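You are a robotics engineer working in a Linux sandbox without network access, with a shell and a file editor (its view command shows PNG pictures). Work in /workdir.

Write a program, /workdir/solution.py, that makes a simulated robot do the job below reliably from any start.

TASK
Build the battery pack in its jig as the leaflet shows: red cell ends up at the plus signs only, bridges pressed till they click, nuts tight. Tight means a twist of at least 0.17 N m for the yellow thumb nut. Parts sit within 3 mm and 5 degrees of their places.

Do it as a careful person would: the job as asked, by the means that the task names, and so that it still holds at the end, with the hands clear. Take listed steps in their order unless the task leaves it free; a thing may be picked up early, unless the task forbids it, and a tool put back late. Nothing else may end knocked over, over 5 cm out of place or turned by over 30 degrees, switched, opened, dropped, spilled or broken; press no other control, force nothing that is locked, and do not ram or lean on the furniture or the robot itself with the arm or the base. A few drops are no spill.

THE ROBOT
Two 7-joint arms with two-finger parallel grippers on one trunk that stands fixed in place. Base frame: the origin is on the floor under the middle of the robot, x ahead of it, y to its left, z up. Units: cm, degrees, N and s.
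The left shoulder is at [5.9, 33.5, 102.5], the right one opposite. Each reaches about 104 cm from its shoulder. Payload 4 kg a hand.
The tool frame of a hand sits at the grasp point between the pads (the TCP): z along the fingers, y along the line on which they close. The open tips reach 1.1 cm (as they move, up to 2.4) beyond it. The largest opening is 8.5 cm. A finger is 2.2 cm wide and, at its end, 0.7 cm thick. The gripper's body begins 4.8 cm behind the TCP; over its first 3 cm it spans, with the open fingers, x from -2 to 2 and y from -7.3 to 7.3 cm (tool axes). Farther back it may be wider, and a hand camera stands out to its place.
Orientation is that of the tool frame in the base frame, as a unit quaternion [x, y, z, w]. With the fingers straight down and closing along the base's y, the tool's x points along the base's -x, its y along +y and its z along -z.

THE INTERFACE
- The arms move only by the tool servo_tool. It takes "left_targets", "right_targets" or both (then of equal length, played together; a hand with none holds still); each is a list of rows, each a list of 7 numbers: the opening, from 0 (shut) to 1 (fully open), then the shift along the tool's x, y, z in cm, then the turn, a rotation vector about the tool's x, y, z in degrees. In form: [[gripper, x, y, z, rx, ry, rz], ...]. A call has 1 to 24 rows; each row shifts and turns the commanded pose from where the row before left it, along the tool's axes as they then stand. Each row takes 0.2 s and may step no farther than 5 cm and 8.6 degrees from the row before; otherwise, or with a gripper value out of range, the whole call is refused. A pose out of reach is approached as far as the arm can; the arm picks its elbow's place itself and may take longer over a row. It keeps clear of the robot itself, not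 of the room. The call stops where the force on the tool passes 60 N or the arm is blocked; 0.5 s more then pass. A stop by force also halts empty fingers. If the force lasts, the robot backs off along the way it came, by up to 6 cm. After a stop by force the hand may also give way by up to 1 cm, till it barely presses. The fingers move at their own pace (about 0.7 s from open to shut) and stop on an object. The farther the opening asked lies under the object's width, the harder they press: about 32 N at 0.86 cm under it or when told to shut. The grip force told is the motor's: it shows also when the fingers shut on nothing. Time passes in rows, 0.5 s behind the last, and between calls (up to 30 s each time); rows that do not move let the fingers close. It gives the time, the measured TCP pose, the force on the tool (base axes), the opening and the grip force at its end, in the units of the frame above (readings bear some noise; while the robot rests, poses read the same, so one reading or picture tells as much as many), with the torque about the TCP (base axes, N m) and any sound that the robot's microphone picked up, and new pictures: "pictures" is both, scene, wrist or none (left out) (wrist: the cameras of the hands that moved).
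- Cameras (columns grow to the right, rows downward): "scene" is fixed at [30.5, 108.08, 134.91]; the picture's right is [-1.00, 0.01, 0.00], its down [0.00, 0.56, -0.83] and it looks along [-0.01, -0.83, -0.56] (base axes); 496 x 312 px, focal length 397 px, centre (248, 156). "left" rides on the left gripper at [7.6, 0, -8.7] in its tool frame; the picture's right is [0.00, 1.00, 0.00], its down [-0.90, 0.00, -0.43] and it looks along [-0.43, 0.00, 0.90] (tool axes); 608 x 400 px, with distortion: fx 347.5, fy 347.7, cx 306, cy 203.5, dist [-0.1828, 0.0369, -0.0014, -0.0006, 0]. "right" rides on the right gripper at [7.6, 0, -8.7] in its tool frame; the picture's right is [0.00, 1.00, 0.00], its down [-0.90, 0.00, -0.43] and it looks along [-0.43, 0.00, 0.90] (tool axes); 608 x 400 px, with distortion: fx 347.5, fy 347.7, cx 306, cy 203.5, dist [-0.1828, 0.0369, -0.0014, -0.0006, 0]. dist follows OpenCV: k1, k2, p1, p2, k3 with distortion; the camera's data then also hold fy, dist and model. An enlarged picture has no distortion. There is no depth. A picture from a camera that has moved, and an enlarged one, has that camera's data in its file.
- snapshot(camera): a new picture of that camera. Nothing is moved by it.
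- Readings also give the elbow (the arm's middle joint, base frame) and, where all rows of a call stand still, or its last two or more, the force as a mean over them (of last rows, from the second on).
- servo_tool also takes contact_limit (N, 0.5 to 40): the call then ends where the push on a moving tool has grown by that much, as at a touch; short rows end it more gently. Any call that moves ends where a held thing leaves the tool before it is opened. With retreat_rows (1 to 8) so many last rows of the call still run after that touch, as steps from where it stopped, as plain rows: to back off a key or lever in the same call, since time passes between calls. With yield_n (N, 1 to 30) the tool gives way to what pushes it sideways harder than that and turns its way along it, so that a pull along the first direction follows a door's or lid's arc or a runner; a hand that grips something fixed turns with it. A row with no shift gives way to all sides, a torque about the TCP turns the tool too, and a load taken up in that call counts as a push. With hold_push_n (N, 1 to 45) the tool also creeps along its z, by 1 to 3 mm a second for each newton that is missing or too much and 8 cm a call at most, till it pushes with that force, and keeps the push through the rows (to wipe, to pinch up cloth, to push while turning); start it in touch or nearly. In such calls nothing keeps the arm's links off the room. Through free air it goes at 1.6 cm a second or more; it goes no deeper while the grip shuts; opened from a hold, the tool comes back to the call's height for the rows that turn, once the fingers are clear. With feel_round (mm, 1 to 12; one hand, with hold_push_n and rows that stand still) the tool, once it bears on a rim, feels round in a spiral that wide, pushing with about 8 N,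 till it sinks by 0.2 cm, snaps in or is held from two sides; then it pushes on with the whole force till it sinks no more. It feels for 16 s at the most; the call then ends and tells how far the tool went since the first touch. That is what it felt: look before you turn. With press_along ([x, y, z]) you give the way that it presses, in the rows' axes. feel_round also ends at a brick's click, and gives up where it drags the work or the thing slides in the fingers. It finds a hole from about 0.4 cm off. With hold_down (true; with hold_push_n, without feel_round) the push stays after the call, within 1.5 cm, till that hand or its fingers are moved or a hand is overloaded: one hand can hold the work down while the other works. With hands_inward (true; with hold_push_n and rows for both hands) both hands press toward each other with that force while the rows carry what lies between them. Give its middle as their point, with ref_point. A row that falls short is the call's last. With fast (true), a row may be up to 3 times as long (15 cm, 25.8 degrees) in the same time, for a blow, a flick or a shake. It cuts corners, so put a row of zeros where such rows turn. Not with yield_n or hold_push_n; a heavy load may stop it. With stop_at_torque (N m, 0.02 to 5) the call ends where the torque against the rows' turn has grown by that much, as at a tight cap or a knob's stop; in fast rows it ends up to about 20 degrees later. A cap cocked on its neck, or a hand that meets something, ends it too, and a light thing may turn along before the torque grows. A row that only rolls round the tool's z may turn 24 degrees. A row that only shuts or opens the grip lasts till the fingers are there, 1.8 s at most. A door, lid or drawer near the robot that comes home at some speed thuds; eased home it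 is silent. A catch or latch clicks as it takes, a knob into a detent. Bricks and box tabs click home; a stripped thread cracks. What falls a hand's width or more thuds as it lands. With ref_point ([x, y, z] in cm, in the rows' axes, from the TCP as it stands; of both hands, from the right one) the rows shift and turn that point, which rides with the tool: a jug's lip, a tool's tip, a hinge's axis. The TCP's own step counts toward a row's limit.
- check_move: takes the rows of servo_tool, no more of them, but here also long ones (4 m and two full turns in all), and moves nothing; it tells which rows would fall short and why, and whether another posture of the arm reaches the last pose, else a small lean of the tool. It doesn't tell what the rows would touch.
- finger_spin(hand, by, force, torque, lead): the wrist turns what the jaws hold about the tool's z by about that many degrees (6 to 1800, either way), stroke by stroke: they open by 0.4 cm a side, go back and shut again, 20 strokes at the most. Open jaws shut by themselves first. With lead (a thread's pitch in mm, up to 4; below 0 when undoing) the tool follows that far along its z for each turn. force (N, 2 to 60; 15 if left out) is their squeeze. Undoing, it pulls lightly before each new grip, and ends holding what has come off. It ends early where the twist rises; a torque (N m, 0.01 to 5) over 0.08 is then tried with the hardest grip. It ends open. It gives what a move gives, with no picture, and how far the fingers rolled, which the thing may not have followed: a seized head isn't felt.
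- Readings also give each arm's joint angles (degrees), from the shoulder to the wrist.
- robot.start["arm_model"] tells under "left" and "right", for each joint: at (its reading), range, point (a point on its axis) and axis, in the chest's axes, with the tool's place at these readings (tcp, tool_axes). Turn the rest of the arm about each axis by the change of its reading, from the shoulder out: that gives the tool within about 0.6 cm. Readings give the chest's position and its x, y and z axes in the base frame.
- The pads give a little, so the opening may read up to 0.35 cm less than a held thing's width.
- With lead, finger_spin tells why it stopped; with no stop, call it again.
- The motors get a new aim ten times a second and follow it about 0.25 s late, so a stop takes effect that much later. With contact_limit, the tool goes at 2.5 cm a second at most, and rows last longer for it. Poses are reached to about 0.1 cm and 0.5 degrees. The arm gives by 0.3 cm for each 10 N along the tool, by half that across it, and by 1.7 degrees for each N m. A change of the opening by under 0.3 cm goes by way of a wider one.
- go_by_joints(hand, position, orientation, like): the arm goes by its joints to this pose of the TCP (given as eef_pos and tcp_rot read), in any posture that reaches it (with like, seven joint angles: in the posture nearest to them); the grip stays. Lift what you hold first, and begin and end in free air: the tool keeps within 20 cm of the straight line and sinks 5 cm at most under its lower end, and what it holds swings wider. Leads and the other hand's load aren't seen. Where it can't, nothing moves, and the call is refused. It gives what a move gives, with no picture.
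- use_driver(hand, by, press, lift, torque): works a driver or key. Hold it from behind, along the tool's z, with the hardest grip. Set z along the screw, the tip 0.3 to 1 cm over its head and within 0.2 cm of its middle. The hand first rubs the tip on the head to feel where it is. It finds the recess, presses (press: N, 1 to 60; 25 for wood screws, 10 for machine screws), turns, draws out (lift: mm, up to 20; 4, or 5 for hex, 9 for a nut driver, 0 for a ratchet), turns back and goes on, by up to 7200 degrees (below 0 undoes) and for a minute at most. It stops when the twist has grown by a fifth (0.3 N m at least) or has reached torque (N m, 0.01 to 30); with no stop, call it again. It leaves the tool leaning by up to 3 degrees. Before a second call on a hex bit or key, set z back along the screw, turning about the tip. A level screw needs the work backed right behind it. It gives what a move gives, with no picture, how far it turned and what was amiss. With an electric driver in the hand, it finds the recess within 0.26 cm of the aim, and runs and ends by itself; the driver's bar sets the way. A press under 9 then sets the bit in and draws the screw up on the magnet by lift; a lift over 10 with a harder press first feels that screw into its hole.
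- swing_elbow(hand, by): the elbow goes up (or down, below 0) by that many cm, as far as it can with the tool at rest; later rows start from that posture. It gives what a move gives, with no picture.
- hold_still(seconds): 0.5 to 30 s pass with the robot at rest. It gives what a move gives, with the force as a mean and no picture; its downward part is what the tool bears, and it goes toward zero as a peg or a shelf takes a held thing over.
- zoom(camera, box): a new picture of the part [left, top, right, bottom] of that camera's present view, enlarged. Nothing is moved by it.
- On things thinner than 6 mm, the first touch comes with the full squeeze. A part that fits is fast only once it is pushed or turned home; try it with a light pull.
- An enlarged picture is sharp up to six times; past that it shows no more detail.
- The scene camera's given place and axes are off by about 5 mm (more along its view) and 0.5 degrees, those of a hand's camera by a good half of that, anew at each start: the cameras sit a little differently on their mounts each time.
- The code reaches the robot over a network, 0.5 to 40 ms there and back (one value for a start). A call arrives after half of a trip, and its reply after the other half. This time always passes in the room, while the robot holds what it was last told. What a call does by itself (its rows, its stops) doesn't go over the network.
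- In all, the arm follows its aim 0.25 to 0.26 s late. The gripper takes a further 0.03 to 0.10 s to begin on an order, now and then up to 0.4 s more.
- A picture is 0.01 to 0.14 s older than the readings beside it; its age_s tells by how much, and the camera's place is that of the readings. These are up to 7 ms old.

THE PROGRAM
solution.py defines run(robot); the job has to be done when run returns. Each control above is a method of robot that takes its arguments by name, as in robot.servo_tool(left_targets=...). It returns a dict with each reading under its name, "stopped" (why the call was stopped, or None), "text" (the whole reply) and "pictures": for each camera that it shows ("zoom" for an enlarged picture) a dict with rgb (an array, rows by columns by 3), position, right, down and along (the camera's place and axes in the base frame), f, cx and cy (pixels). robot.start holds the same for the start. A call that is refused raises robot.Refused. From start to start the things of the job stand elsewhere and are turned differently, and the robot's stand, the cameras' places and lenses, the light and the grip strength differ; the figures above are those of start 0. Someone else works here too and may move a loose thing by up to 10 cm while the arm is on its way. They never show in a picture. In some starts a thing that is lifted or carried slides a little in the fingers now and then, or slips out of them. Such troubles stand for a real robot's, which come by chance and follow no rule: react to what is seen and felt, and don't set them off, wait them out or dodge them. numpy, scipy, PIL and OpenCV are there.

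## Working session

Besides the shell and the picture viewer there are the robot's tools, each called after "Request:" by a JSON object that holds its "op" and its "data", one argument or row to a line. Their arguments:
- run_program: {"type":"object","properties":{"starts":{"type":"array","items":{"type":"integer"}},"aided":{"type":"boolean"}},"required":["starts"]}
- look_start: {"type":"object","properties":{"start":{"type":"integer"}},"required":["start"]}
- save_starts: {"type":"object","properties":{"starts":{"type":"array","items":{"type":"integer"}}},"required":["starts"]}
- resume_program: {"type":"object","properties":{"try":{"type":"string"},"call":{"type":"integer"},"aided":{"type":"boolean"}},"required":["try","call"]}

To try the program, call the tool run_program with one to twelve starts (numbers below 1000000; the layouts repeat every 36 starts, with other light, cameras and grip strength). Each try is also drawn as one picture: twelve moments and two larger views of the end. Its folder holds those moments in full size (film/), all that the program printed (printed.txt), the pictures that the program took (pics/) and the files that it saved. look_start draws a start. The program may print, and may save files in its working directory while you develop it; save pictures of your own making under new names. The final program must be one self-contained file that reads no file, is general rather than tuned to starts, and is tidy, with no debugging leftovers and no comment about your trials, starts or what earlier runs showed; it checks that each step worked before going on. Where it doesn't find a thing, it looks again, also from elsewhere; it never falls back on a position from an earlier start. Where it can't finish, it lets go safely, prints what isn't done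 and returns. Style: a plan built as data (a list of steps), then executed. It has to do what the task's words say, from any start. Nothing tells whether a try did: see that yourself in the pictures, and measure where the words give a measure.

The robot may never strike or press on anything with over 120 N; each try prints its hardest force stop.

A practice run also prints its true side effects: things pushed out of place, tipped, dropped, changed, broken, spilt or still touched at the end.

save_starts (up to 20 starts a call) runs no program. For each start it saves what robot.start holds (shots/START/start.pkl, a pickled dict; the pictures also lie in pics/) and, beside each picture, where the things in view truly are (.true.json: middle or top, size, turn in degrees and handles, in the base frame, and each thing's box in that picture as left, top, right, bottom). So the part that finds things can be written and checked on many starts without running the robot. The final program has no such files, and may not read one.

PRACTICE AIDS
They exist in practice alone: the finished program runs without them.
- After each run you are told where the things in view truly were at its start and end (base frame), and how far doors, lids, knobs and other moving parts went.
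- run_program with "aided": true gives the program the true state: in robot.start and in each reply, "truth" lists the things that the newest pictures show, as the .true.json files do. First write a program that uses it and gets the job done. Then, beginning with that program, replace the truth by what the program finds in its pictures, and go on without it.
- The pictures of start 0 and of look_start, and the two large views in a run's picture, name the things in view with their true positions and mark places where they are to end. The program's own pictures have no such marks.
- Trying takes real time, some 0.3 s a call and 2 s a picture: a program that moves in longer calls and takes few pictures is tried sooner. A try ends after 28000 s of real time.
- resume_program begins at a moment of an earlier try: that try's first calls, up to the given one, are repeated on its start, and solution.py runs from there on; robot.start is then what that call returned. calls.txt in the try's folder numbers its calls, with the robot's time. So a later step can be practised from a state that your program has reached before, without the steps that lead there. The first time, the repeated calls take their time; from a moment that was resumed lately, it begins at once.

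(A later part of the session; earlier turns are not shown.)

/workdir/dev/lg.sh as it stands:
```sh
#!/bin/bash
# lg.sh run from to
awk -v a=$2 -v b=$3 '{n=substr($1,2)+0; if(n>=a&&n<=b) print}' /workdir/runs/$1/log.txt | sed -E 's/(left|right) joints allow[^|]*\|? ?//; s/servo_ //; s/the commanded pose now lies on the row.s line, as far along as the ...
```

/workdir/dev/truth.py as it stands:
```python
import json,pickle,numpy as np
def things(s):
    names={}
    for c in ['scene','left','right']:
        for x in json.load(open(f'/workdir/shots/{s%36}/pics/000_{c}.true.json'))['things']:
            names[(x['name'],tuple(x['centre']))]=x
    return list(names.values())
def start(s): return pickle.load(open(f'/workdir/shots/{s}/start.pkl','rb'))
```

```bash
cd /workdir; cat src/80_building.py src/85_nuts.py src/90_plan.py
```

```text
# ---------------------------------------------------------------- taking and fitting parts

ATTEMPTS = 8


def pad_depth(shape, T):
    """How far the tool must back off for its tips to be clear of a part that it holds from above."""
    return (shape.size[2] / 2 - shape.grip_z) / max(-T[2, 2], 0.6) + 1.0


def pad_frame(tool):
    """Axes between the pads: y along the line on which they close, z up."""
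    return flat(*apply(tool, (0, 0, 1.5)), heading(tool[:3, 1]) - 90)


class Builder(Looker):
    """Carries out the steps of the plan, checking each."""

    def __init__(self, robot):
        super().__init__(robot)
        self.chooser = self.way = None
        self.leaflet_slid = False

    def prepare(self):
        self.survey()
        self.chooser = Chooser(self.bench, self.arms)

    def stock(self, step, near):
        """Find any missing parts for a step. Gives them in the order of choice: fallen, right way up, upside down."""
        for _ in range(self.bench.lacks(step.shape)):
            self.hunt(step.shape, near)
        parts = self.bench.all_of(step.shape)
        if not parts:
            raise Trouble(f"no {step.shape.name} is to be found")
        fallen = [part for part in parts if self.bench.askew(part)]
        ready = [part for part in parts if part not in fallen and (part.pose[2, 2] > 0) == step.red_up]
        return [choice for choice in (fallen, ready) if choice] or [parts]

    def follow_part(self, way):
        """Look at the part again and move the grip with it; false if it is gone or no longer fit to take so."""
        before = way.part.pose
        if way.part not in self.look(way.arm):
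            self.bench.loose = [part for part in self.bench.loose if part is not way.part]
            self.chooser.shunned.append((way.arm, way.take))
            return False
        way.take = way.part.pose @ inverse(before) @ way.take
        effort = self.chooser.effort(way.arm, Room(self.bench, way.part), way.take, way.gap, 2.5, slack=0.4)
        still_there = gap_xy(before[:3, 3], way.part.place) < 1.5 and turn_between(before, way.part.pose) < 20
        return still_there and effort < math.inf

    def shove(self, way):
        """Make the stroke of a shove and draw back. Gives the share of the stroke that was made."""
        arm = way.arm
        self.chooser.shunned.append((arm, way.take))
        if not arm.slide(way.take, 0.5, contact_limit=4)["stopped"]:
            arm.slide(shifted(way.take, way.shift), 0.5, contact_limit=6)
        share = (arm.tool - way.take)[:3, 3] @ way.shift / (way.shift @ way.shift)
        arm.slide(shifted(arm.aim, -STAND_OFF * unit(way.shift)))
        arm.slide(backed_off(arm.aim, 5), 1.0)
        return max(share, 0.0)

    def slide_leaflet(self, parts):
        """Slide the leaflet back if it bars the way to these parts, but only once: it must stay near its place."""
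        bench = self.bench
        if bench.leaflet is None or self.leaflet_slid:
            return False
        way = cheapest(self.chooser.leaflet_shove(parts, end) for end in (1, -1))
        if way:
            self.travel(way.arm, backed_off(way.take, 6), way.gap)
            share = self.shove(way)
            bench.leaflet, self.leaflet_slid = between(bench.leaflet, way.goal, share), share > 0.15
            bench.measure_leaflet(list(itertools.islice(self.tour(way.take[:3, 3]), 2)))
        return bool(way)

    def approach(self, step):
        """Bring an open hand just over a part for this step. Gives the transfer or shove that is to follow."""
        way = None
        for _ in range(8):
            stock, seat = self.stock(step, way and way.part.place), step.seat(self.bench.base)
            way = next(filter(None, (self.chooser.transfer(parts, seat) for parts in stock)), None)
            if not way and self.slide_leaflet(stock[0]):
                continue
            if not way:
                self.bench.loose.remove(stock[0][0])
                self.hunt(step.shape, stock[0][0].place)
                raise Trouble(f"no hand can get at the {step.shape.name}")
            arm, depth = way.arm, pad_depth(way.part.shape, way.take)
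            self.chooser.shunned.append((arm, way.take))
            hover = self.raised(arm, Room(self.bench), backed_off(way.take, depth + 4), way.gap, 5.0)
            self.travel(arm, hover, way.gap)
            self.chooser.shunned.pop()
            if self.follow_part(way):
                if arm.slide(backed_off(way.take, depth), contact_limit=6)["stopped"]:
                    raise Trouble(f"the hand met something on its way to the {way.part.shape.name}")
                if self.follow_part(way):
                    return way
        raise Trouble(f"the {step.shape.name} is never where it was seen")

    def take(self, way):
        arm, part = way.arm, way.part
        self.chooser.shunned.append((arm, way.take))
        arm.slide(backed_off(way.take, pad_depth(part.shape, way.take) - 0.6), 0.4)
        arm.slide(way.take, 0.4, contact_limit=4)
        miss = (inverse(arm.tool) @ way.take)[:3, 3]
        if np.linalg.norm(miss) > 0.45:
            raise Trouble(f"the fingers can't get round the {part.shape.name}")
        arm.grip(0)
        if not -0.5 < arm.gap - way.width < 0.6:
            arm.grip(way.gap)
            raise Trouble(f"the fingers missed the {part.shape.name}")
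        self.chooser.shunned.pop()
        self.bench.loose.remove(part)
        arm.load = Part(part.shape, pose(miss * (1, 0, 1)) @ inverse(way.grip))
        arm.follow(line(arm.aim, shifted(arm.aim, UP * 2.5), 1.0))

    def check_grip(self, arm):
        """See whether the load has slid down or turned in the fingers."""
        view, shape, T = self.picture(arm), arm.load.shape, arm.tool @ arm.load.pose
        slid, edges = fit_edges([view], shape, shifted(T, -UP * 0.8), (0, 0.15, 1.3, 0, 0, 0), pad_frame(arm.tool))
        turned_too, more = fit_edges([view], shape, slid, (0.4, 0.15, 0.4, 0, 12, 0), pad_frame(arm.tool))
        if edges < 0.62 and more > edges + 0.15:
            arm.hold(turned_too)
        elif edges > 0.4 and abs(slid[2, 3] - T[2, 3]) > 0.25:
            arm.hold(slid)

    def put(self, way, seat):
        """Carry the load to its seat and guide it home. Gives the pose that it was meant to have."""
        arm, shape = way.arm, way.part.shape
        goal = self.chooser.put(Room(self.bench), way, seat)[1]

        def tool_at(height):
            return shifted(goal, UP * height) @ inverse(arm.load.pose)

        def height():
            return (arm.tool @ arm.load.pose - goal)[2, 3]

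        self.travel(arm, arm.within_reach(tool_at(seat.depth + 2.0)))
        for _ in range(3):
            self.check_grip(arm)
            arm.slide(tool_at(seat.depth + 0.8), 0.5, contact_limit=4)
            arm.slide(tool_at(seat.depth + 0.3), 0.3, contact_limit=4)
            heard = arm.slide(tool_at(-0.8 if seat.on_pack else -1.6), 0.25, contact_limit=4)["text"]
            if not seat.on_pack:
                return goal
            down = list(-arm.aim[2, :3])
            if height() > 0.35:
                heard += arm.follow([arm.aim] * 3, hold_push_n=8, feel_round=3, press_along=down)["text"]
            clicks = shape is BRIDGE
            if clicks and height() < 0.6 and "heard: snap" not in heard:
                heard += arm.follow([arm.aim] * 6, hold_push_n=15, press_along=down)["text"]
            if "heard: snap" in heard if clicks else height() < 0.35:
                return goal
            arm.slide(tool_at(seat.depth + 1.0), 0.7)
        raise Trouble(f"the {shape.name} won't go home")

    def let_go(self, arm, shape):
        arm.load = None
        arm.grip(arm.gap + RELEASE_BY + 0.15)
        arm.slide(backed_off(arm.tool, pad_depth(shape, arm.tool)), 1.0)

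    def shows_seated(self, view, step):
        """Whether the picture shows the part at its seat, the right way up."""
        shape, T = step.shape, step.seat(self.bench.base).pose
        length, width, height = shape.size
        T, edges = fit_edges([view], shape, T, (0.3, 0.3, 0.6 if shape is NUT else 0.3, 0, 0, 0),
                             floor=self.bench.level + SIGN_Z + 0.3)
        face = ring(0.33 * width, 0) if shape.round else border(length - 0.5, width - 0.7, 0, 0.5)
        seen, coloured = view.test(apply(T, face) + UP * height / 2, shape.colours[-1:])
        return edges > 0.68 and seen.mean() > 0.4 and (coloured.sum() > 0.15 * seen.sum()) == step.red_up

    def seated(self, step, *views):
        """Whether the part is seen at its seat, in these pictures or else from other sides."""
        views = itertools.chain(views, self.views_round(step.seat(self.bench.base).pose[:3, 3]))
        return any(self.shows_seated(view, step) for view in views)

    def fit(self, step):
        """Bring a part to its seat, by way of resting places if need be, and see that it stays there."""
        for _ in range(6):
            self.way = way = self.approach(step)
            if isinstance(way, Shove):
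                way.part.update(Part(step.shape, between(way.part.pose, way.goal, self.shove(way)), 3.0))
                continue
            self.take(way)
            goal = self.put(way, step.seat(way.arm.base) if way.seat.on_pack else way.seat)
            self.let_go(way.arm, way.part.shape)
            if way.seat.on_pack:
                self.bench.fitted.append(Part(step.shape, goal))
                if not self.seated(step, self.picture(way.arm)):
                    self.bench.fitted.pop()
                    raise Dropped(step.shape, goal[:3, 3], "did not stay in its place")
                return
            self.bench.loose.append(Part(way.part.shape, goal, 5.0))
        raise Trouble(f"the {step.shape.name} can't be brought to the pack")

    def set_aside(self, way):
        """Put the load down on a free place, or else back where it was."""
        room, shape = Room(self.bench), way.part.shape
        rests = itertools.islice(self.chooser.rests_for(room, way.part, resting(shape, way.seat.pose)), 600)
        ways = (replace(way, cost=self.chooser.put(room, way, rest)[0], seat=rest) for rest in rests)
        best = cheapest(itertools.islice((way for way in ways if way.cost < math.inf), 40))
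        goal = self.put(way, best.seat if best else Seat(way.take @ inverse(way.grip), RACK.size[2]))
        self.let_go(way.arm, shape)
        self.bench.loose.append(Part(shape, goal, 5.0))

    def recover(self, trouble):
        """Get the hands empty and into free air, and look for whatever has fallen."""
        for arm in self.arms:
            if arm.load:
                arm.slide(shifted(arm.aim, UP * 2.5), 1.0)
            elif arm.aim[2, 3] < TABLE_GUESS + 20:
                arm.grip(min(max(arm.gap, arm.opening) + RELEASE_BY * (arm.opening < arm.gap), MAX_GAP))
                arm.slide(arm.within_reach(shifted(backed_off(arm.aim, 3), UP * 3)), 2.0)
            if isinstance(trouble, FellShort) and trouble.arm is arm:
                if self.chooser:
                    self.chooser.shunned.append((arm, trouble.goal))
                arm.unwind()
            if arm.load:
                self.set_aside(self.way)
        if isinstance(trouble, Dropped):
            self.robot.hold_still(seconds=2)
            self.hunt(trouble.shape, trouble.place)

    def withdraw(self):
        """Let go of everything and take both hands away."""
        self.recover(None)
        for arm in self.arms if self.bench else ():
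            self.travel(arm, arm.park)

# ---------------------------------------------------------------- running the nuts down

STROKE_STEP, LIGHT_GRIP = 11.0, 1.9
NUT_HOME, THREAD_TURNS, THREAD_PITCH = 9.8, 6.0, 0.1
SEATING_TWIST, PROVING_TWIST, FINAL_TURN = 0.1, 0.24, 12.0


class Fitter(Builder):
    """Also screws the thumb nuts down."""

    def __init__(self, robot):
        super().__init__(robot)
        self.turns = {}

    def stroke_round(self, nut):
        """The arm and the poses of the longest stroke round a nut, with no more lean than it takes."""
        room, strokes = Room(self.bench, nut), []
        for arm, pitch in itertools.product(self.arms, (0, 8, 15, 22, 30, 38, 45)):
            grip, width = grip_from_above(NUT, np.eye(3), pitch)
            yaws = heading(arm.shoulder - nut.place) + STROKE_STEP * np.arange(12, -13, -1)
            poses = [flat(*nut.place, yaw) @ grip for yaw in yaws]
            for fits, run in itertools.groupby(
                    poses, lambda T: self.chooser.effort(arm, room, T, width + OPEN_BY, 2.0) < math.inf):
                run = list(run)
                if fits and len(run) > 3:
                    strokes.append((len(run) - pitch / 4 - 3 * arm.way_to(run[0]), arm, run))
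        if not strokes:
            raise Trouble("no hand can turn the nut")
        return max(strokes, key=lambda stroke: stroke[0])[1:]

    def turn(self, arm, nut, degrees, row, **options):
        """Turn the hand clockwise round the nut. Gives the degrees turned, and whether the twist stopped it."""
        start, count = arm.aim, math.ceil(abs(degrees) / row)
        angles = degrees * np.arange(1, count + 1) / count
        if start[2, 2] < -0.998:
            poses = [start @ flat(0, 0, 0, angle) for angle in angles]
        else:
            poses = [turned(start, -UP * angle, nut.place) for angle in angles]
        stopped = arm.follow(poses, **options)["stopped"]
        if stopped and "torque grew" not in stopped:
            raise Trouble(f"the hand was stopped while it turned the nut: {stopped}")
        return min(zip(angles, poses), key=lambda step: turn_between(step[1], arm.tool))[0], bool(stopped)

    def pinch(self, arm, nut, at, gap):
        """Open, go back round the nut to the start of the stroke, and take hold again."""
        arm.grip(NUT.size[0] + OPEN_BY)
        self.turn(arm, nut, (heading(arm.aim[:3, 1]) - heading(at[:3, 1]) - 30) % 360 - 330, ROLL_DEG)
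        arm.slide(at)
        arm.grip(gap)
        if abs(arm.gap - NUT.size[0]) > 0.25:
            raise Trouble("the nut is not between the fingers")

    def screw_down(self, step):
        """Set a nut on its post and run it down with a light grip; once it resists, tighten it with the full one."""
        seat = step.seat(self.bench.base).pose
        nut = next((part for part in self.bench.fitted
                    if part.shape is NUT and gap_xy(part.place, seat[:3, 3]) < 1), None)
        if nut in self.turns and not self.seated(step):
            self.bench.fitted.remove(nut)
            raise Dropped(NUT, nut.place, "has come off its post")
        if nut is None:
            self.fit(replace(step, foot=NUT_HOME + THREAD_TURNS * THREAD_PITCH))
            nut = self.bench.fitted[-1]
        nut.pose = seat
        made, resists = self.turns.setdefault(nut, [0.0]), False
        arm, stroke = self.stroke_round(nut)
        start, span = stroke[0], STROKE_STEP * (len(stroke) - 1)
        self.travel(arm, arm.within_reach(shifted(start, UP * 4)), NUT.size[0] + OPEN_BY)
        if arm.slide(start, 0.5, contact_limit=4)["stopped"]:
            raise Trouble("the fingers can't get round the nut")
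        for _ in range(math.ceil(2 * THREAD_TURNS * 360 / span) + 4):
            self.pinch(arm, nut, start, 0 if resists else LIGHT_GRIP)
            if resists:
                twist = PROVING_TWIST - np.clip(arm.read("torque")[2], -0.12, 0.06)
                degrees, tight = self.turn(arm, nut, min(span - FINAL_TURN, 60), 2.5, stop_at_torque=twist)
                if tight and made[0] < THREAD_TURNS - 1.5:
                    raise Trouble("the nut binds before it is down")
                if tight:
                    self.turn(arm, nut, FINAL_TURN, 2.0)
                    return self.let_go(arm, NUT)
                resists = False
            else:
                arm.slide(shifted(arm.aim, -UP * THREAD_PITCH))
                degrees, resists = self.turn(arm, nut, span, ROLL_DEG, stop_at_torque=SEATING_TWIST)
                resists |= made[0] + degrees / 360 > THREAD_TURNS + 0.3
            made[0] += degrees / 360
        raise Trouble("the nut turns without getting tight")

# ---------------------------------------------------------------- the plan, as the leaflet gives it

@dataclass
class Step:
    """One thing to do with a part: where along the base, how high its foot ends, and from what height it is guided."""
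    words: str
    action: object
    shape: Shape
    x: float
    foot: float
    entry: float
    red_up: bool = True

    def seat(self, base):
        turn = np.eye(3) if self.red_up else END_OVER_END
        return Seat(base @ pose((self.x, 0, self.foot + self.shape.size[2] / 2), turn), self.entry - self.foot, True)


PLAN = [
    *(Step(f"cell, red end up, at plus sign {n}", Fitter.fit, CELL, x, 1.1, SIGN_Z)
      for n, x in enumerate(POCKETS[PLUS], 1)),
    *(Step(f"cell, red end down, at minus sign {n}", Fitter.fit, CELL, x, 1.1, SIGN_Z, red_up=False)
      for n, x in enumerate(POCKETS[~PLUS], 1)),
    Step("spacer over the cells", Fitter.fit, SPACER, 0.0, SLEEVE_TOP, POST_TIP),
    *(Step(f"bridge {n} clicked in", Fitter.fit, BRIDGE, x, 7.65, 8.4)
      for n, x in enumerate(POCKETS.reshape(3, 2).mean(1), 1)),
    Step("hood over the bridges", Fitter.fit, HOOD, 0.0, 8.0, POST_TIP),
    *(Step(f"thumb nut {n} on and tight", Fitter.screw_down, NUT, x, NUT_HOME, POST_TIP)
      for n, x in enumerate(POSTS, 1)),
]


def persist(fitter, action, *arguments):
    """Do something; after each trouble, set things straight and try again. True once it is done."""
    trouble = None
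    for _ in range(ATTEMPTS):
        try:
            if trouble:
                fitter.recover(trouble)
            action(fitter, *arguments)
            return True
        except (Trouble, fitter.robot.Refused) as error:
            trouble = error
            print(f"Trouble: {trouble}.")
    return False


def run(robot):
    fitter = Fitter(robot)
    left = list(PLAN)
    if persist(fitter, Fitter.prepare):
        while left and persist(fitter, left[0].action, left[0]):
            left.pop(0)
    persist(fitter, Fitter.withdraw)
    print("Not done: " + "; ".join(step.words for step in left) + "." if left else "The pack is built.")
```

```bash
cd /workdir; dev/lg.sh 040_start160 300 400 | cut -c1-220
```

```text
[300 470s] approach>travel l 17 [68.99,14.53,82.23] F [-0.5,-0.1,-0.5] g 5.57 0.0 
[302 471s] approach>follow_part>look snapshot left pic 69
[303 474s] approach l 3 {cl: 6} [68.34,12.98,78.58] F [0.2,-0.1,-0.6] g 5.57 0.1 
[305 475s] approach>follow_part>look snapshot left pic 70
[306 479s] approach>travel l 19 [66.86,11.84,83.32] F [-0.5,0.0,0.0] g 3.27 0.1 
[308 480s] approach>follow_part>look snapshot left pic 71
[309 483s] approach l 3 {cl: 6} [67.18,11.28,79.23] F [0.3,-0.1,1.0] g 3.27 0.0 
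[311 484s] approach>follow_part>look snapshot left pic 72
[312 485s] take l 2 [67.21,11.28,78.57] F [-0.7,0.4,0.5] g 3.27 0.1 
[313 486s] take l 4 {cl: 4} [67.23,11.13,77.45] F [0.8,-0.2,0.5] g 3.27 0.0 
[314 487s] take>grip l 1 [67.32,11.2,77.5] F [0.6,-0.2,-0.1] g 2.0 25.0 
[315 488s] take l 3 [67.28,11.13,79.96] F [0.8,0.2,0.1] g 2.0 25.3 
[316 493s] put>travel l 20 [58.13,-6.17,87.8] F [-0.4,0.2,-0.4] g 2.0 24.6 
[318 494s] put>check_grip snapshot left pic 73
[318 494s] LOAD slid bridge pitch 7 fit [0. 0.07 0.03] turn -0.0 e 0.70 true None None
[318 494s] LOAD full bridge pitch 7 fit [ 0.18 0.08 -0.15] turn 1.3 e 0.76 true None None
[319 496s] put l 3 {cl: 4} [58.11,-6.22,86.8] F [0.1,0.2,0.3] g 2.0 24.9 
[320 496s] put l 2 {cl: 4} [58.11,-6.21,86.08] F [0.0,0.2,-0.2] g 2.0 25.2 
[321 498s] put l 8 {cl: 4} [58.14,-6.24,85.68] F [-0.2,0.6,0.2] g 2.0 24.8 stopped in row 5 : TOUCH; 
[322 515s] put l 3 {hold_push_n: 8,feel_round: 3} [57.92,-6.57,85.52] F [2.1,0.6,6.5] g 2.0 24.8 the left tool went since the first touch: [-0.26,-0.27,0.0]
[323 517s] put l 6 {hold_push_n: 15} [57.92,-6.6,85.51] F [-1.4,2.0,15.3] g 2.0 24.8 
[324 518s] put l 3 [57.89,-6.15,85.65] F [0.2,0.6,-0.2] g 2.0 25.3 
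[326 519s] put>check_grip snapshot left pic 74
[326 519s] LOAD slid bridge pitch 7 fit [ 0. 0.05 -0.07] turn -0.0 e 0.62 true None None
[326 519s] LOAD full bridge pitch 7 fit [-0.22 0.06 0.16] turn -2.1 e 0.77 true None None
[327 520s] put l 2 {cl: 4} [58.11,-6.25,86.36] F [0.9,-0.5,-0.4] g 2.0 24.3 
[328 521s] put l 1 {cl: 4} [58.11,-6.26,86.08] F [0.3,0.6,0.1] g 2.0 24.3 
[329 523s] put l 8 {cl: 4} [58.17,-6.24,85.55] F [-0.1,-0.1,1.3] g 2.0 25.0 stopped in row 5 : TOUCH; 
[330 540s] put l 3 {hold_push_n: 8,feel_round: 3} [58.48,-6.39,85.53] F [1.4,3.2,8.1] g 2.0 24.5 the left tool went since the first touch: [0.27,-0.15,0.0]
[331 542s] put l 6 {hold_push_n: 15} [58.45,-6.48,85.54] F [-1.3,4.5,16.2] g 2.0 24.5 
[332 543s] put l 3 [57.86,-6.31,85.75] F [-0.5,-1.0,0.6] g 2.0 24.7 
[334 544s] put>check_grip snapshot left pic 75
[334 544s] LOAD slid bridge pitch 7 fit [0. 0.09 0.01] turn 0.0 e 0.54 true None None
[334 544s] LOAD full bridge pitch 7 fit [ 0.08 0.08 -0.01] turn 4.7 e 0.77 true None None
[335 545s] put l 2 {cl: 4} [58.24,-6.11,86.37] F [-1.2,0.1,-0.4] g 2.0 25.0 
[336 546s] put l 1 {cl: 4} [58.3,-6.0,86.04] F [-0.5,-0.1,0.4] g 2.0 24.8 
[337 547s] put l 7 {cl: 4} [58.4,-6.06,85.63] F [0.1,-1.0,0.3] g 2.0 24.6 stopped in row 4 : TOUCH; 
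[338 564s] put l 3 {hold_push_n: 8,feel_round: 3} [58.66,-5.88,85.47] F [-1.8,0.7,8.2] g 2.0 24.7 the left tool went since the first touch: [0.3,0.23,-0.07]
[339 566s] put l 6 {hold_push_n: 15} [58.74,-5.92,85.45] F [-3.5,2.0,15.3] g 2.0 24.9 
[340 567s] put l 3 [58.26,-5.95,85.64] F [0.3,0.4,-0.7] g 2.0 24.8 
[340 567s] PRINT Trouble: the bridge wont go home.
[340 567s] TROUBLE the bridge wont go home
[341 568s] recover l 3 [58.31,-5.99,88.3] F [-0.5,0.5,-0.4] g 2.0 24.8 
[342 573s] recover>set_aside>put>travel l 21 [72.02,12.09,79.79] F [0.1,-0.2,-1.4] g 2.0 25.0 
[344 574s] recover>set_aside>put>check_grip snapshot left pic 76
[344 574s] LOAD slid bridge pitch 2 fit [ 0. 0.01 -0.03] turn -0.0 e 0.73 true None None
[344 574s] LOAD full bridge pitch 2 fit [ 0.07 0.02 -0.11] turn 1.3 e 0.66 true None None
[345 576s] recover>set_aside>put l 3 {cl: 4} [72.01,12.01,78.78] F [0.0,-0.3,0.8] g 2.0 24.6 
[346 577s] recover>set_aside>put l 2 {cl: 4} [72.04,12.04,78.26] F [0.3,0.4,-1.2] g 2.0 24.9 
[347 578s] recover>set_aside>put l 10 {cl: 4} [72.06,12.03,77.46] F [-0.8,0.4,0.3] g 2.0 25.0 stopped in row 6 : TOUCH; 
[348 579s] recover>set_aside>let_go>grip l 1 [72.06,12.03,77.45] F [0.2,-0.5,0.1] g 3.12 0.0 
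[349 580s] recover>set_aside>let_go l 2 [71.99,12.06,79.35] F [-0.1,-0.6,-0.4] g 3.12 0.1 
[350 582s] approach>travel l 6 [71.99,12.02,83.13] F [-0.2,0.1,0.6] g 3.26 0.0 
[352 583s] approach>follow_part>look snapshot left pic 77
[353 586s] approach l 3 {cl: 6} [72.05,12.13,79.07] F [-0.7,-0.6,-0.2] g 3.26 0.2 
[355 587s] approach>follow_part>look snapshot left pic 78
[356 588s] take l 2 [71.96,12.02,78.49] F [0.1,0.5,-0.8] g 3.26 0.0 
[357 589s] take l 4 {cl: 4} [71.99,12.0,77.24] F [-0.7,-0.1,0.3] g 3.26 0.1 
[358 590s] take>grip l 1 [72.0,11.99,77.27] F [0.6,0.5,0.1] g 2.03 25.0 
[359 591s] take l 3 [71.91,12.0,79.75] F [-0.5,0.4,-0.2] g 2.03 24.6 
[360 597s] put>travel l 24 [58.2,-6.05,87.67] F [-0.1,-0.5,-0.1] g 2.03 25.0 
[362 598s] put>check_grip snapshot left pic 79
[362 598s] LOAD slid bridge pitch 0 fit [0. 0.06 0.05] turn 0.0 e 0.70 true None None
[362 598s] LOAD full bridge pitch 0 fit [ 0.07 0.06 -0.08] turn 1.9 e 0.76 true None None
[363 599s] put l 3 {cl: 4} [58.34,-6.07,86.42] F [0.4,-0.6,0.0] g 2.03 24.5 
[364 600s] put l 2 {cl: 4} [58.24,-6.03,86.0] F [-0.3,0.8,-0.6] g 2.03 25.0 
[365 602s] put l 8 {cl: 4} [58.25,-6.07,85.28] F [1.1,-0.3,1.4] g 2.03 25.1 stopped in row 5 : TOUCH; 
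[366 603s] put l 6 {hold_push_n: 15} [58.33,-6.16,85.26] F [-2.3,3.0,14.7] g 2.03 25.2 
[367 604s] put l 3 [58.18,-6.08,85.57] F [0.0,-0.1,-0.7] g 2.03 24.9 
[369 606s] put>check_grip snapshot left pic 80
[369 606s] LOAD slid bridge pitch 0 fit [0. 0.03 0.11] turn 0.0 e 0.74 true None None
[369 606s] LOAD full bridge pitch 0 fit [ 0.06 0.03 -0.01] turn 0.8 e 0.75 true None None
[370 606s] put l 2 {cl: 4} [58.28,-6.11,86.11] F [0.0,0.8,0.2] g 2.03 24.9 
[371 607s] put l 1 {cl: 4} [58.29,-5.99,85.85] F [-0.2,0.6,-1.1] g 2.03 24.8 
[372 609s] put l 8 {cl: 4} [58.27,-6.05,85.28] F [0.1,-0.2,0.3] g 2.03 25.0 stopped in row 6 : TOUCH; 
[373 611s] put l 6 {hold_push_n: 15} [58.31,-6.08,85.27] F [-2.3,2.4,14.8] g 2.03 25.0 
[374 612s] put l 3 [58.18,-6.01,85.6] F [-0.2,0.1,-0.1] g 2.03 24.8 
[376 613s] put>check_grip snapshot left pic 81
[376 613s] LOAD slid bridge pitch 0 fit [-0. 0.02 0.05] turn 0.0 e 0.79 true None None
[376 613s] LOAD full bridge pitch 0 fit [0.02 0.02 0.05] turn 0.5 e 0.79 true None None
[377 614s] put l 2 {cl: 4} [58.32,-6.09,86.09] F [0.8,-0.1,0.0] g 2.03 24.7 
[378 615s] put l 1 {cl: 4} [58.28,-6.16,85.88] F [0.3,0.2,0.2] g 2.03 24.7 
[379 616s] put l 8 {cl: 4} [58.34,-6.13,85.26] F [-0.6,-0.6,0.6] g 2.03 24.2 stopped in row 6 : TOUCH; 
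[380 618s] put l 6 {hold_push_n: 15} [58.37,-6.16,85.25] F [-3.3,2.5,15.1] g 2.03 24.6 
[381 619s] put l 3 [58.22,-6.01,85.55] F [0.8,-0.2,-0.3] g 2.03 25.4 
[381 619s] PRINT Trouble: the bridge wont go home.
[381 619s] TROUBLE the bridge wont go home
[382 620s] recover l 3 [58.22,-6.01,88.01] F [0.7,0.3,-0.2] g 2.03 24.9 
[383 626s] recover>set_aside>put>travel l 24 [71.9,12.03,79.7] F [0.1,-0.8,0.3] g 2.03 25.1 
[385 627s] recover>set_aside>put>check_grip snapshot left pic 82
[385 627s] LOAD slid bridge pitch 0 fit [-0. 0.03 -0.02] turn 0.0 e 0.70 true None None
[385 627s] LOAD full bridge pitch 0 fit [ 0.04 0.03 -0.09] turn 0.4 e 0.68 true None None
[386 629s] recover>set_aside>put l 3 {cl: 4} [72.04,11.91,78.55] F [-0.1,-0.3,-0.1] g 2.03 24.7 
[387 630s] recover>set_aside>put l 2 {cl: 4} [72.09,12.01,78.04] F [0.1,0.4,0.0] g 2.03 24.9 
[388 631s] recover>set_aside>put l 10 {cl: 4} [72.12,12.0,77.26] F [-0.1,0.3,1.2] g 2.03 24.8 stopped in row 6 : TOUCH; 
[389 632s] recover>set_aside>let_go>grip l 1 [72.08,11.92,77.26] F [0.1,-0.3,-1.0] g 3.09 0.1 
[390 633s] recover>set_aside>let_go l 2 [72.1,11.94,79.14] F [0.1,0.9,-0.1] g 3.09 0.1 
[391 635s] approach>travel l 6 [71.99,12.03,83.1] F [-0.1,-0.1,0.0] g 3.23 0.1 
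[393 636s] approach>follow_part>look snapshot left pic 83
[394 639s] approach l 3 {cl: 6} [72.01,12.09,79.05] F [0.8,-0.8,-0.9] g 3.23 0.1 
[396 640s] approach>follow_part>look snapshot left pic 84
[397 641s] take l 2 [72.13,12.08,78.51] F [0.0,-0.2,0.6] g 3.23 0.2 
[398 642s] take l 4 {cl: 4} [72.12,12.07,77.28] F [0.4,0.5,0.2] g 3.23 0.1 
[399 643s] take>grip l 1 [72.12,12.07,77.27] F [1.0,0.0,-0.5] g 2.04 24.7 
[400 644s] take l 3 [72.13,12.08,79.9] F [-0.4,-0.3,0.5] g 2.04 25.3 
```

```bash
cd /workdir; dev/lg.sh 040_start160 150 300 | grep -E 'put|heard|STEP|PRINT|TROUBLE|LOAD|seated|SEAT' | cut -c1-220; echo ------; dev/lg.sh 040_start160 400 640 | grep -E 'heard|STEP|PRINT|TROUBLE|hold_push|TOUCH|SEAT' | cut -c1-220
```

```text
[156 260s] put>travel l 24 [57.37,-6.86,87.36] F [-0.7,0.4,0.0] g 1.78 25.4 
[157 261s] put>travel l 1 [57.42,-6.86,86.71] F [0.6,-0.9,-0.1] g 1.78 25.0 
[159 262s] put>check_grip snapshot left pic 36
[159 262s] LOAD slid cell pitch 1 fit [ 0. 0.04 -0.13] turn -0.0 e 0.92 true None None
[159 262s] LOAD full cell pitch 1 fit [-0.19 0.04 -0.02] turn 1.9 e 0.93 true None None
[160 263s] put l 3 {cl: 4} [57.39,-6.9,85.52] F [-0.4,0.4,-1.1] g 1.78 24.5 
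[161 264s] put l 2 {cl: 4} [57.43,-6.92,85.06] F [-0.2,-0.8,-0.3] g 1.78 25.0 
[162 268s] put l 15 {cl: 4} [57.44,-6.9,82.35] F [0.0,-0.8,0.8] g 1.78 24.8 stopped in row 14 : TOUCH; 
[166 271s] SEATED 0.98 [0.07 0.02 0.15]
[192 309s] put>travel l 18 [61.55,-2.78,89.56] F [-0.5,-0.7,0.1] g 4.0 24.8 
[194 310s] put>check_grip snapshot left pic 45
[194 310s] LOAD slid spacer pitch 0 fit [-0. 0.02 0.07] turn 0.0 e 0.84 true None None
[194 310s] LOAD full spacer pitch 0 fit [-0.05 0.02 0.14] turn 0.2 e 0.93 true None None
[195 311s] put l 3 {cl: 4} [61.55,-2.82,88.51] F [0.8,0.1,-0.3] g 4.0 24.8 
[196 312s] put l 2 {cl: 4} [61.54,-2.77,87.9] F [0.0,0.0,-0.4] g 4.0 25.5 
[197 317s] put l 20 {cl: 4} [61.6,-2.79,83.68] F [0.0,-0.5,0.4] g 4.0 25.2 stopped in row 20 : TOUCH; 
[201 320s] SEATED 0.93 [0.05 0. 0.06]
[212 336s] put>travel l 18 [71.09,9.68,89.71] F [0.4,-0.2,0.5] g 0.0 20.0 stopped in row 9 : the held thing left the tool; the commanded pose is now the measured one
[212 336s] PRINT Trouble: the bridge slipped out of the fingers.
[212 336s] TROUBLE the bridge slipped out of the fingers
[241 379s] put>travel l 21 [64.53,0.19,87.94] F [-0.2,0.8,-0.2] g 1.99 24.8 
[243 380s] put>check_grip snapshot left pic 56
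[243 380s] LOAD slid bridge pitch 14 fit [-0. 0.04 0.11] turn 0.0 e 0.91 true None None
[243 380s] LOAD full bridge pitch 14 fit [-0.03 0.04 0.17] turn 0.6 e 0.94 true None None
[244 381s] put l 3 {cl: 4} [64.49,0.15,86.75] F [-0.4,-0.1,0.3] g 1.99 24.9 
[245 382s] put l 2 {cl: 4} [64.48,0.18,86.22] F [-0.1,0.0,-0.5] g 1.99 24.5 
[246 384s] put l 8 {cl: 4} [64.56,0.19,85.05] F [-1.5,-0.7,0.1] g 1.99 24.4 heard: snap | stopped in row 8 : TOUCH; 
[250 387s] SEATED 0.95 [0.08 0.01 0.09]
[261 408s] put>travel l 10 [75.79,16.27,79.45] F [0.3,-0.2,0.1] g 0.0 20.5 stopped in row 10 : the held thing left the tool; the commanded pose is now the measured one
[261 408s] PRINT Trouble: the bridge slipped out of the fingers.
[261 408s] TROUBLE the bridge slipped out of the fingers
[290 449s] put>travel l 20 [61.31,-3.01,87.88] F [0.2,-0.1,-0.1] g 1.98 24.9 
[292 450s] put>check_grip snapshot left pic 67
[292 450s] LOAD slid bridge pitch 7 fit [-0. 0.04 -0.28] turn -0.0 e 0.86 true None None
[292 450s] LOAD full bridge pitch 7 fit [-0.06 0.04 -0.12] turn 4.1 e 0.86 true None None
[293 451s] put l 2 {cl: 4} [61.35,-2.98,86.92] F [-0.1,-0.3,-0.5] g 1.98 24.5 
[294 452s] put l 2 {cl: 4} [61.51,-2.89,86.4] F [-0.1,-1.2,0.2] g 1.98 24.9 
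[295 454s] put l 8 {cl: 4} [61.42,-3.02,85.42] F [0.7,0.6,0.5] g 1.98 24.8 heard: snap | stopped in row 7 : TOUCH; 
[299 457s] SEATED 0.91 [ 0.07 -0.04 0.17]
------
[406 655s] put l 8 {cl: 4} [58.33,-6.16,85.54] F [0.5,-0.1,0.0] g 2.04 25.1 stopped in row 5 : TOUCH; 
[407 672s] put l 3 {hold_push_n: 8,feel_round: 3} [58.66,-6.19,85.5] F [0.8,2.7,8.3] g 2.04 24.6 the left tool went since the first touch: [0.37,-0.06,0.0]
[408 674s] put l 6 {hold_push_n: 15} [58.68,-6.26,85.5] F [-0.8,4.1,15.0] g 2.04 24.8 
[414 679s] put l 8 {cl: 4} [58.26,-6.13,85.53] F [0.4,-0.2,0.0] g 2.04 24.6 stopped in row 4 : TOUCH; 
[415 696s] put l 3 {hold_push_n: 8,feel_round: 3} [58.06,-6.49,85.52] F [2.3,-0.1,7.9] g 2.04 24.8 the left tool went since the first touch: [-0.24,-0.32,-0.01]
[416 698s] put l 6 {hold_push_n: 15} [58.06,-6.51,85.52] F [-0.3,1.2,14.6] g 2.04 24.6 
[422 703s] put l 8 {cl: 4} [58.29,-6.09,85.51] F [-0.4,0.8,0.5] g 2.04 25.1 stopped in row 6 : TOUCH; 
[423 705s] put l 6 {hold_push_n: 15} [58.37,-6.15,85.49] F [-2.9,2.1,14.9] g 2.04 24.8 
[424 706s] PRINT Trouble: the bridge wont go home.
[424 706s] TROUBLE the bridge wont go home
[431 718s] recover>set_aside>put l 10 {cl: 4} [72.05,12.06,77.51] F [-1.5,-0.5,0.8] g 2.04 24.6 stopped in row 7 : TOUCH; 
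[449 742s] put l 8 {cl: 4} [58.29,-6.05,85.37] F [0.3,0.4,0.5] g 2.02 24.9 stopped in row 5 : TOUCH; 
[450 759s] put l 3 {hold_push_n: 8,feel_round: 3} [58.6,-6.18,85.36] F [-0.2,1.5,5.9] g 2.02 24.8 the left tool went since the first touch: [0.27,-0.1,-0.01]
[451 760s] put l 6 {hold_push_n: 15} [58.62,-6.21,85.36] F [-3.6,2.8,15.7] g 2.02 24.7 
[457 766s] put l 8 {cl: 4} [58.35,-6.1,85.34] F [0.3,0.5,1.2] g 2.02 24.8 stopped in row 6 : TOUCH; 
[458 783s] put l 3 {hold_push_n: 8,feel_round: 3} [58.18,-6.37,85.33] F [2.7,0.5,7.3] g 2.02 24.9 the left tool went since the first touch: [-0.19,-0.23,0.0]
[459 785s] put l 6 {hold_push_n: 15} [58.16,-6.38,85.33] F [-0.1,0.8,15.6] g 2.02 24.9 
[465 790s] put l 7 {cl: 4} [58.32,-6.09,85.35] F [1.3,0.0,1.0] g 2.02 24.9 stopped in row 5 : TOUCH; 
[466 807s] put l 3 {hold_push_n: 8,feel_round: 3} [58.65,-6.2,85.34] F [-2.1,1.1,7.9] g 2.02 25.2 the left tool went since the first touch: [0.35,-0.08,0.0]
[467 809s] put l 6 {hold_push_n: 15} [58.68,-6.23,85.33] F [-3.4,2.4,15.0] g 2.02 25.5 
[468 810s] PRINT Trouble: the bridge wont go home.
[468 810s] TROUBLE the bridge wont go home
[475 822s] recover>set_aside>put l 10 {cl: 4} [71.99,12.04,77.51] F [-0.5,0.4,0.1] g 2.02 25.4 stopped in row 5 : TOUCH; 
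[493 845s] put l 8 {cl: 4} [58.36,-6.08,85.29] F [-0.1,-0.5,-0.6] g 1.96 24.9 stopped in row 5 : TOUCH; 
[494 862s] put l 3 {hold_push_n: 8,feel_round: 3} [58.09,-6.4,85.28] F [1.8,-1.3,7.2] g 1.96 24.7 the left tool went since the first touch: [-0.27,-0.32,0.0]
[495 864s] put l 6 {hold_push_n: 15} [58.1,-6.41,85.27] F [-1.0,1.2,16.2] g 1.96 24.6 
[501 870s] put l 8 {cl: 4} [58.34,-5.98,85.27] F [-0.4,-0.6,0.0] g 1.96 25.4 stopped in row 5 : TOUCH; 
[502 887s] put l 3 {hold_push_n: 8,feel_round: 3} [58.73,-6.17,85.26] F [0.1,2.0,7.0] g 1.96 25.0 the left tool went since the first touch: [0.35,-0.15,0.0]
[503 888s] put l 6 {hold_push_n: 15} [58.74,-6.2,85.25] F [-1.7,3.6,15.3] g 1.96 24.4 
[509 894s] put l 8 {cl: 4} [58.37,-6.09,85.26] F [-0.6,0.0,0.5] g 1.96 24.8 stopped in row 5 : TOUCH; 
[510 911s] put l 3 {hold_push_n: 8,feel_round: 3} [58.76,-6.19,85.26] F [-0.4,2.6,8.3] g 1.96 25.0 the left tool went since the first touch: [0.37,-0.07,0.0]
[511 913s] put l 6 {hold_push_n: 15} [58.76,-6.23,85.26] F [-1.4,2.3,15.4] g 1.96 25.0 
[512 914s] PRINT Trouble: the bridge wont go home.
[512 914s] TROUBLE the bridge wont go home
[519 926s] recover>set_aside>put l 10 {cl: 4} [71.93,12.03,77.28] F [0.0,0.1,0.3] g 1.96 24.9 stopped in row 6 : TOUCH; 
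[537 949s] put l 8 {cl: 4} [58.26,-6.12,85.26] F [0.1,-0.1,0.6] g 1.99 24.7 stopped in row 5 : TOUCH; 
[538 950s] put l 6 {hold_push_n: 15} [58.36,-6.2,85.23] F [-1.8,3.1,14.9] g 1.99 25.3 
[544 956s] put l 8 {cl: 4} [58.32,-6.05,85.22] F [0.0,-0.2,0.4] g 1.99 24.8 stopped in row 6 : TOUCH; 
[545 958s] put l 6 {hold_push_n: 15} [58.38,-6.1,85.21] F [-2.7,2.8,15.0] g 1.99 25.1 
[551 964s] put l 8 {cl: 4} [58.22,-6.07,85.23] F [-0.2,0.2,-0.1] g 1.99 24.7 stopped in row 6 : TOUCH; 
[552 966s] put l 6 {hold_push_n: 15} [58.27,-6.11,85.22] F [-5.1,2.6,15.0] g 1.99 25.1 
[553 967s] PRINT Trouble: the bridge wont go home.
[553 967s] TROUBLE the bridge wont go home
[555 974s] recover>set_aside>put>travel l 24 [72.04,11.92,84.14] F [0.1,0.1,-0.3] g 0.01 19.7 heard: thud | stopped in row 23 : the held thing left the tool; the commanded pose is now the measured one
[555 974s] PRINT Trouble: the bridge slipped out of the fingers.
[555 974s] TROUBLE the bridge slipped out of the fingers
[590 1030s] put l 10 {cl: 4} [63.97,30.01,76.79] F [0.3,-0.6,0.5] g 4.27 24.2 stopped in row 4 : TOUCH; 
[610 1064s] put l 10 {cl: 4} [64.05,29.72,76.42] F [0.7,0.4,1.2] g 4.28 24.2 stopped in row 6 : TOUCH; 
[629 1092s] put l 8 {cl: 4} [58.24,-6.11,84.85] F [-1.0,-0.4,-0.8] g 2.01 25.1 heard: snap | stopped in row 7 : TOUCH; 
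[633 1095s] SEATED 0.91 [ 0.1 -0. 0.11]
```

```bash
cd /workdir; ls runs/040_start160 runs/040_start160/pics | head -60; cat dev/show.py; sed -n 1,200p dev/wrap.py
```

```text
runs/040_start160:
calls.txt
film
film.png
log.txt
pic_003.pkl
pic_008.pkl
pic_011.pkl
pic_014.pkl
pic_017.pkl
pic_020.pkl
pic_023.pkl
pic_026.pkl
pic_031.pkl
pic_034.pkl
pic_037.pkl
pic_040.pkl
pic_043.pkl
pic_046.pkl
pic_049.pkl
pic_056.pkl
pic_064.pkl
pic_067.pkl
pic_070.pkl
pic_077.pkl
pic_084.pkl
pic_088.pkl
pic_091.pkl
pic_098.pkl
pic_105.pkl
pic_108.pkl
pic_111.pkl
pic_118.pkl
pic_125.pkl
pic_128.pkl
pic_131.pkl
pic_138.pkl
pic_145.pkl
pic_148.pkl
pic_151.pkl
pic_159.pkl
pic_166.pkl
pic_169.pkl
pic_172.pkl
pic_175.pkl
pic_178.pkl
pic_181.pkl
pic_184.pkl
pic_187.pkl
pic_194.pkl
pic_201.pkl
pic_204.pkl
pic_207.pkl
pic_218.pkl
pic_221.pkl
pic_224.pkl
pic_227.pkl
pic_230.pkl
pic_233.pkl
pic_236.pkl
import cv2,numpy as np
def sheet(ims,nc,out='/workdir/m.png',sc=1,labels=None,rgb=True):
    h=max(i.shape[0] for i in ims);w=max(i.shape[1] for i in ims);res=[]
    for k,i in enumerate(ims):
        if i.ndim==2: i=np.dstack([i]*3)
        a=np.zeros((h,w,3),np.uint8);a[:i.shape[0],:i.shape[1]]=i[:,:,::-1] if rgb else i
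        a=cv2.resize(a,None,fx=sc,fy=sc,interpolation=cv2.INTER_AREA if sc<1 else cv2.INTER_CUBIC)
        if labels: cv2.putText(a,str(labels[k]),(3,12),0,0.45,(0,255,255),1)
        res.append(a)
    while len(res)%nc: res.append(np.zeros_like(res[0]))
    cv2.imwrite(out,np.vstack([np.hstack(res[i:i+nc]) for i in range(0,len(res),nc)]))
"""dev wrapper: logs calls, dumps states for resume"""
import sys,time,pickle,os,glob,traceback; sys.path.insert(0,'/workdir/dev')
import sol
from sol import *
import truth as TR
np.set_printoptions(precision=2,suppress=True,linewidth=200)
NAMES={'purple cell':CELL,'cell spacer':SPACER,'link bridge':BRIDGE,'pack hood':HOOD,'yellow thumb nut':NUT}
SHAPES={s.name:s for s in (CELL,SPACER,BRIDGE,HOOD,NUT,RACK,BASE,JIG)}
class Proxy:
    def __init__(s,robot,n=0):
        s.r=robot; s.start=robot.start; s.Refused=robot.Refused; s.n=n; s.t=0; s.truth=robot.start.get('truth'); s.f=open('log.txt','w'); s.npic=0; s.drop=None; s.gap={'left':0,'right':0}; s.t0=time.time()
    def log(s,*a):
        print(f'[{s.n} {s.t:.0f}s]',*a,file=s.f); s.f.flush()
    def __getattr__(s,name):
        f=getattr(s.r,name)
        def call(**k):
            who='>'.join(fr.name for fr in traceback.extract_stack()[:-1] if fr.filename.endswith('sol.py') and fr.name not in('follow','<lambda>','run','persist','fit','<genexpr>','slide','go','picture','screw_down'))
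            fake=False
            if name=='servo_tool' and s.drop is not None and who.endswith('put>travel') and 'set_aside' not in who:
                key=[a for a in k if 'targets' in a][0]; rows=[list(x) for x in k[key]]; i=int(s.drop*len(rows)); s.drop=None; fake=True
                rows=rows[:min(i+3,22)]
                while len(rows)<i+3 and len(rows)<22: rows.append([0.0]*7)
                for x in rows[-3:]: x[0]=(s.gap[key[:-8]]+0.8)/8.5
                k[key]=rows+[[0.0]*7]; s.log('FAKE DROP at row',i)
            try: r=f(**k)
            except s.r.Refused as e:
                s.log(who,name,'REFUSED',e); raise
            s.n+=1; s.t=r.get('t',s.t)
            for h in s.gap: s.gap[h]=r.get(h+'_finger_gap',s.gap[h])
            if fake: r=dict(r); r['stopped']='the held thing left the tool'; r['text']+='\nthe held thing left the tool; the commanded pose is now the measured one'
            if r.get('pictures'):
                s.npic+=len(r['pictures']); s.pic=next(iter(r['pictures'].values())); s.truth=r.get('truth',s.truth)
            side='left' if 'left_targets' in k or k.get('hand')=='left' else 'right'
            if name=='hold_still' and k['seconds']<1: pass
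            elif name in('snapshot','zoom'): s.log(who,name,k['camera'],'pic',s.npic)
            else:
                extra=[l for l in r['text'].split('\n') if not l.startswith(('t:','left_','right_','chest','truth')) and 'joints allow' not in l]
                s.log(who,side[0],name[:6],len(k.get(side+'_targets',())),{a:b for a,b in k.items() if 'targets' not in a and a not in('hand','press_along','ref_point')} or '',r.get(side+'_eef_pos'),'F',r.get(side+'_ft_force'),'M',r.get(side+'_torque'),'g',r.get(side+'_finger_gap'),r.get(side+'_finger_force'),' | '.join(extra)[:260])
            return r
        return call
class P(pickle.Pickler):
    def persistent_id(s,o):
        if isinstance(o,Proxy): return 'robot'
        if isinstance(o,Shape): return o.name
class U(pickle.Unpickler):
    def persistent_load(s,i): return s.robot if i=='robot' else SHAPES[i]
def dump(b,tag):
    for a in b.arms: a.readings={k:v for k,v in a.readings.items() if k not in('pictures','truth')}
    P(open(f'state_{b.robot.n}_{tag}.pkl','wb')).dump(b)
def restore(robot,path):
    u=U(open(path,'rb')); u.robot=Proxy(robot,int(os.path.basename(path).split('_')[1])); return u.load()
def true_near(px,shape,place):
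    c=[t for t in px.truth or [] if NAMES.get(t['name']) is shape]
    return min(c,key=lambda t:np.linalg.norm(np.array(t['centre'])-place),default=None)
def layout(robot):
    L=robot.start['left_eef_pos']
    return min(range(36),key=lambda s:np.linalg.norm(np.array(TR.start(s)['left_eef_pos'])-L))
_fit_edges=sol.fit_edges
def fit_edges_logged(views,shape,guess,spread,*a,**k):
    W,edges=_fit_edges(views,shape,guess,spread,*a,**k); fr=sys._getframe(1); who=fr.f_code.co_name
    if who=='shows_seated': fr.f_locals['self'].robot.log('   SEATED %.2f'%edges,(W-guess)[:3,3])
    if who=='check_grip':
        arm=fr.f_locals['arm']; px=arm.robot
        N=arm.tool@arm.load.pose; t=true_near(px,arm.load.shape,W[:3,3]); F=pad_frame(arm.tool)[:3,:3]
        tr=None if t is None else (np.array(t['centre'])-N[:3,3])@F
        px.log('   LOAD','full' if spread[0] else 'slid',shape.name,'pitch %.0f'%angle_between(arm.tool[:3,2],-UP),'fit',(W-N)[:3,3]@F,'turn %.1f'%(rotvec(W[:3,:3]@N[:3,:3].T)@F)[1],'e %.2f'%edges,'true',tr,t and t['tilt'])
    return W,edges
sol.fit_edges=fit_edges_logged
def brief(px,shape=None): return [(t['name'][-4:],t['centre'],t['yaw'],t['tilt']) for t in px.truth or [] if t['name'] in NAMES and (shape is None or NAMES[t['name']] is shape)]
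_recover=Builder.recover
def recover(self,trouble):
    px=self.robot
    if trouble: px.log('TROUBLE',trouble); dump(self,'trouble')
    _recover(self,trouble)
    if isinstance(trouble,Dropped): px.log('AFTER DROP',trouble.shape.name,trouble.place,brief(px,trouble.shape),'lacks',self.bench.lacks(trouble.shape))
Builder.recover=recover
_persist=sol.persist
def persist(f,action,*a):
    px=f.robot; i=PLAN.index(a[0]) if a else action.__name__
    dump(f,f'step{i}'); ok=_persist(f,action,*a)
    px.log('DONE' if ok else 'FAILED',i,'real',round(time.time()-px.t0),[np.array(x.read('joint angles')).round().astype(int).tolist() for x in f.arms])
    if i=='prepare' and ok: px.log('prep',f.bench.base[:3,3],round(heading(f.bench.base[:3,0]),2),[x.camera_error for x in f.arms],{s.name:len(f.bench.all_of(s)) for s in SHAPES.values()})
    return ok
sol.persist=persist
_pic=Looker.picture
def picture(self,arm):
    v=_pic(self,arm); px=self.robot
    pickle.dump(dict(pic=px.pic,err=arm.camera_error,mat=v.mat,tool=arm.tool,gap=arm.gap,loaded=bool(arm.load),truth=px.truth,side=arm.side),open(f'pic_{px.n:03d}.pkl','wb'))
    return v
Looker.picture=picture
def dev_run(robot):
    sol.print=lambda *a: (px.log('PRINT',*a), print(str(a[0])[:70]) if not a[0].startswith('Trouble') else None)
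    px=Proxy(robot); sol.run(px)
def dev_resume(robot,path,first):
    f=restore(robot,path); px=f.robot
    sol.print=lambda *a: (px.log('PRINT',*a), print(str(a[0])[:70]))
    return f
def view_at(run,n):
    d=pickle.load(open(f'/workdir/runs/{run}/pic_{n:03d}.pkl','rb')); v=View(d['pic'],d['err'],d['mat'])
    if not d['loaded']:
        for b in finger_blocks(d['gap']): v.hidden|=v.cover(apply(d['tool'],grid(*b)),3)
    return v,d
def state_at(run,n):
    class R: start={}; Refused=Exception
    f=max((f for f in glob.glob(f'/workdir/runs/{run}/state_*.pkl') if int(os.path.basename(f).split('_')[1])<=n),key=lambda f:int(os.path.basename(f).split('_')[1]))
    cwd=os.getcwd(); os.chdir('/tmp'); b=restore(R,f); os.chdir(cwd); return b
def overlay(v,parts):
    im=v.rgb.copy(); im[v.hidden]=im[v.hidden]//2+np.array([0,0,60],np.uint8)
    for p in parts:
        pts,_=visible_edges(p.shape,apply(inverse(p.pose),v.eye))
        for q in v.project(apply(p.pose,pts)): cv2.circle(im,tuple(np.rint(q).astype(int)),1,(0,255,0),-1)
    return im
```

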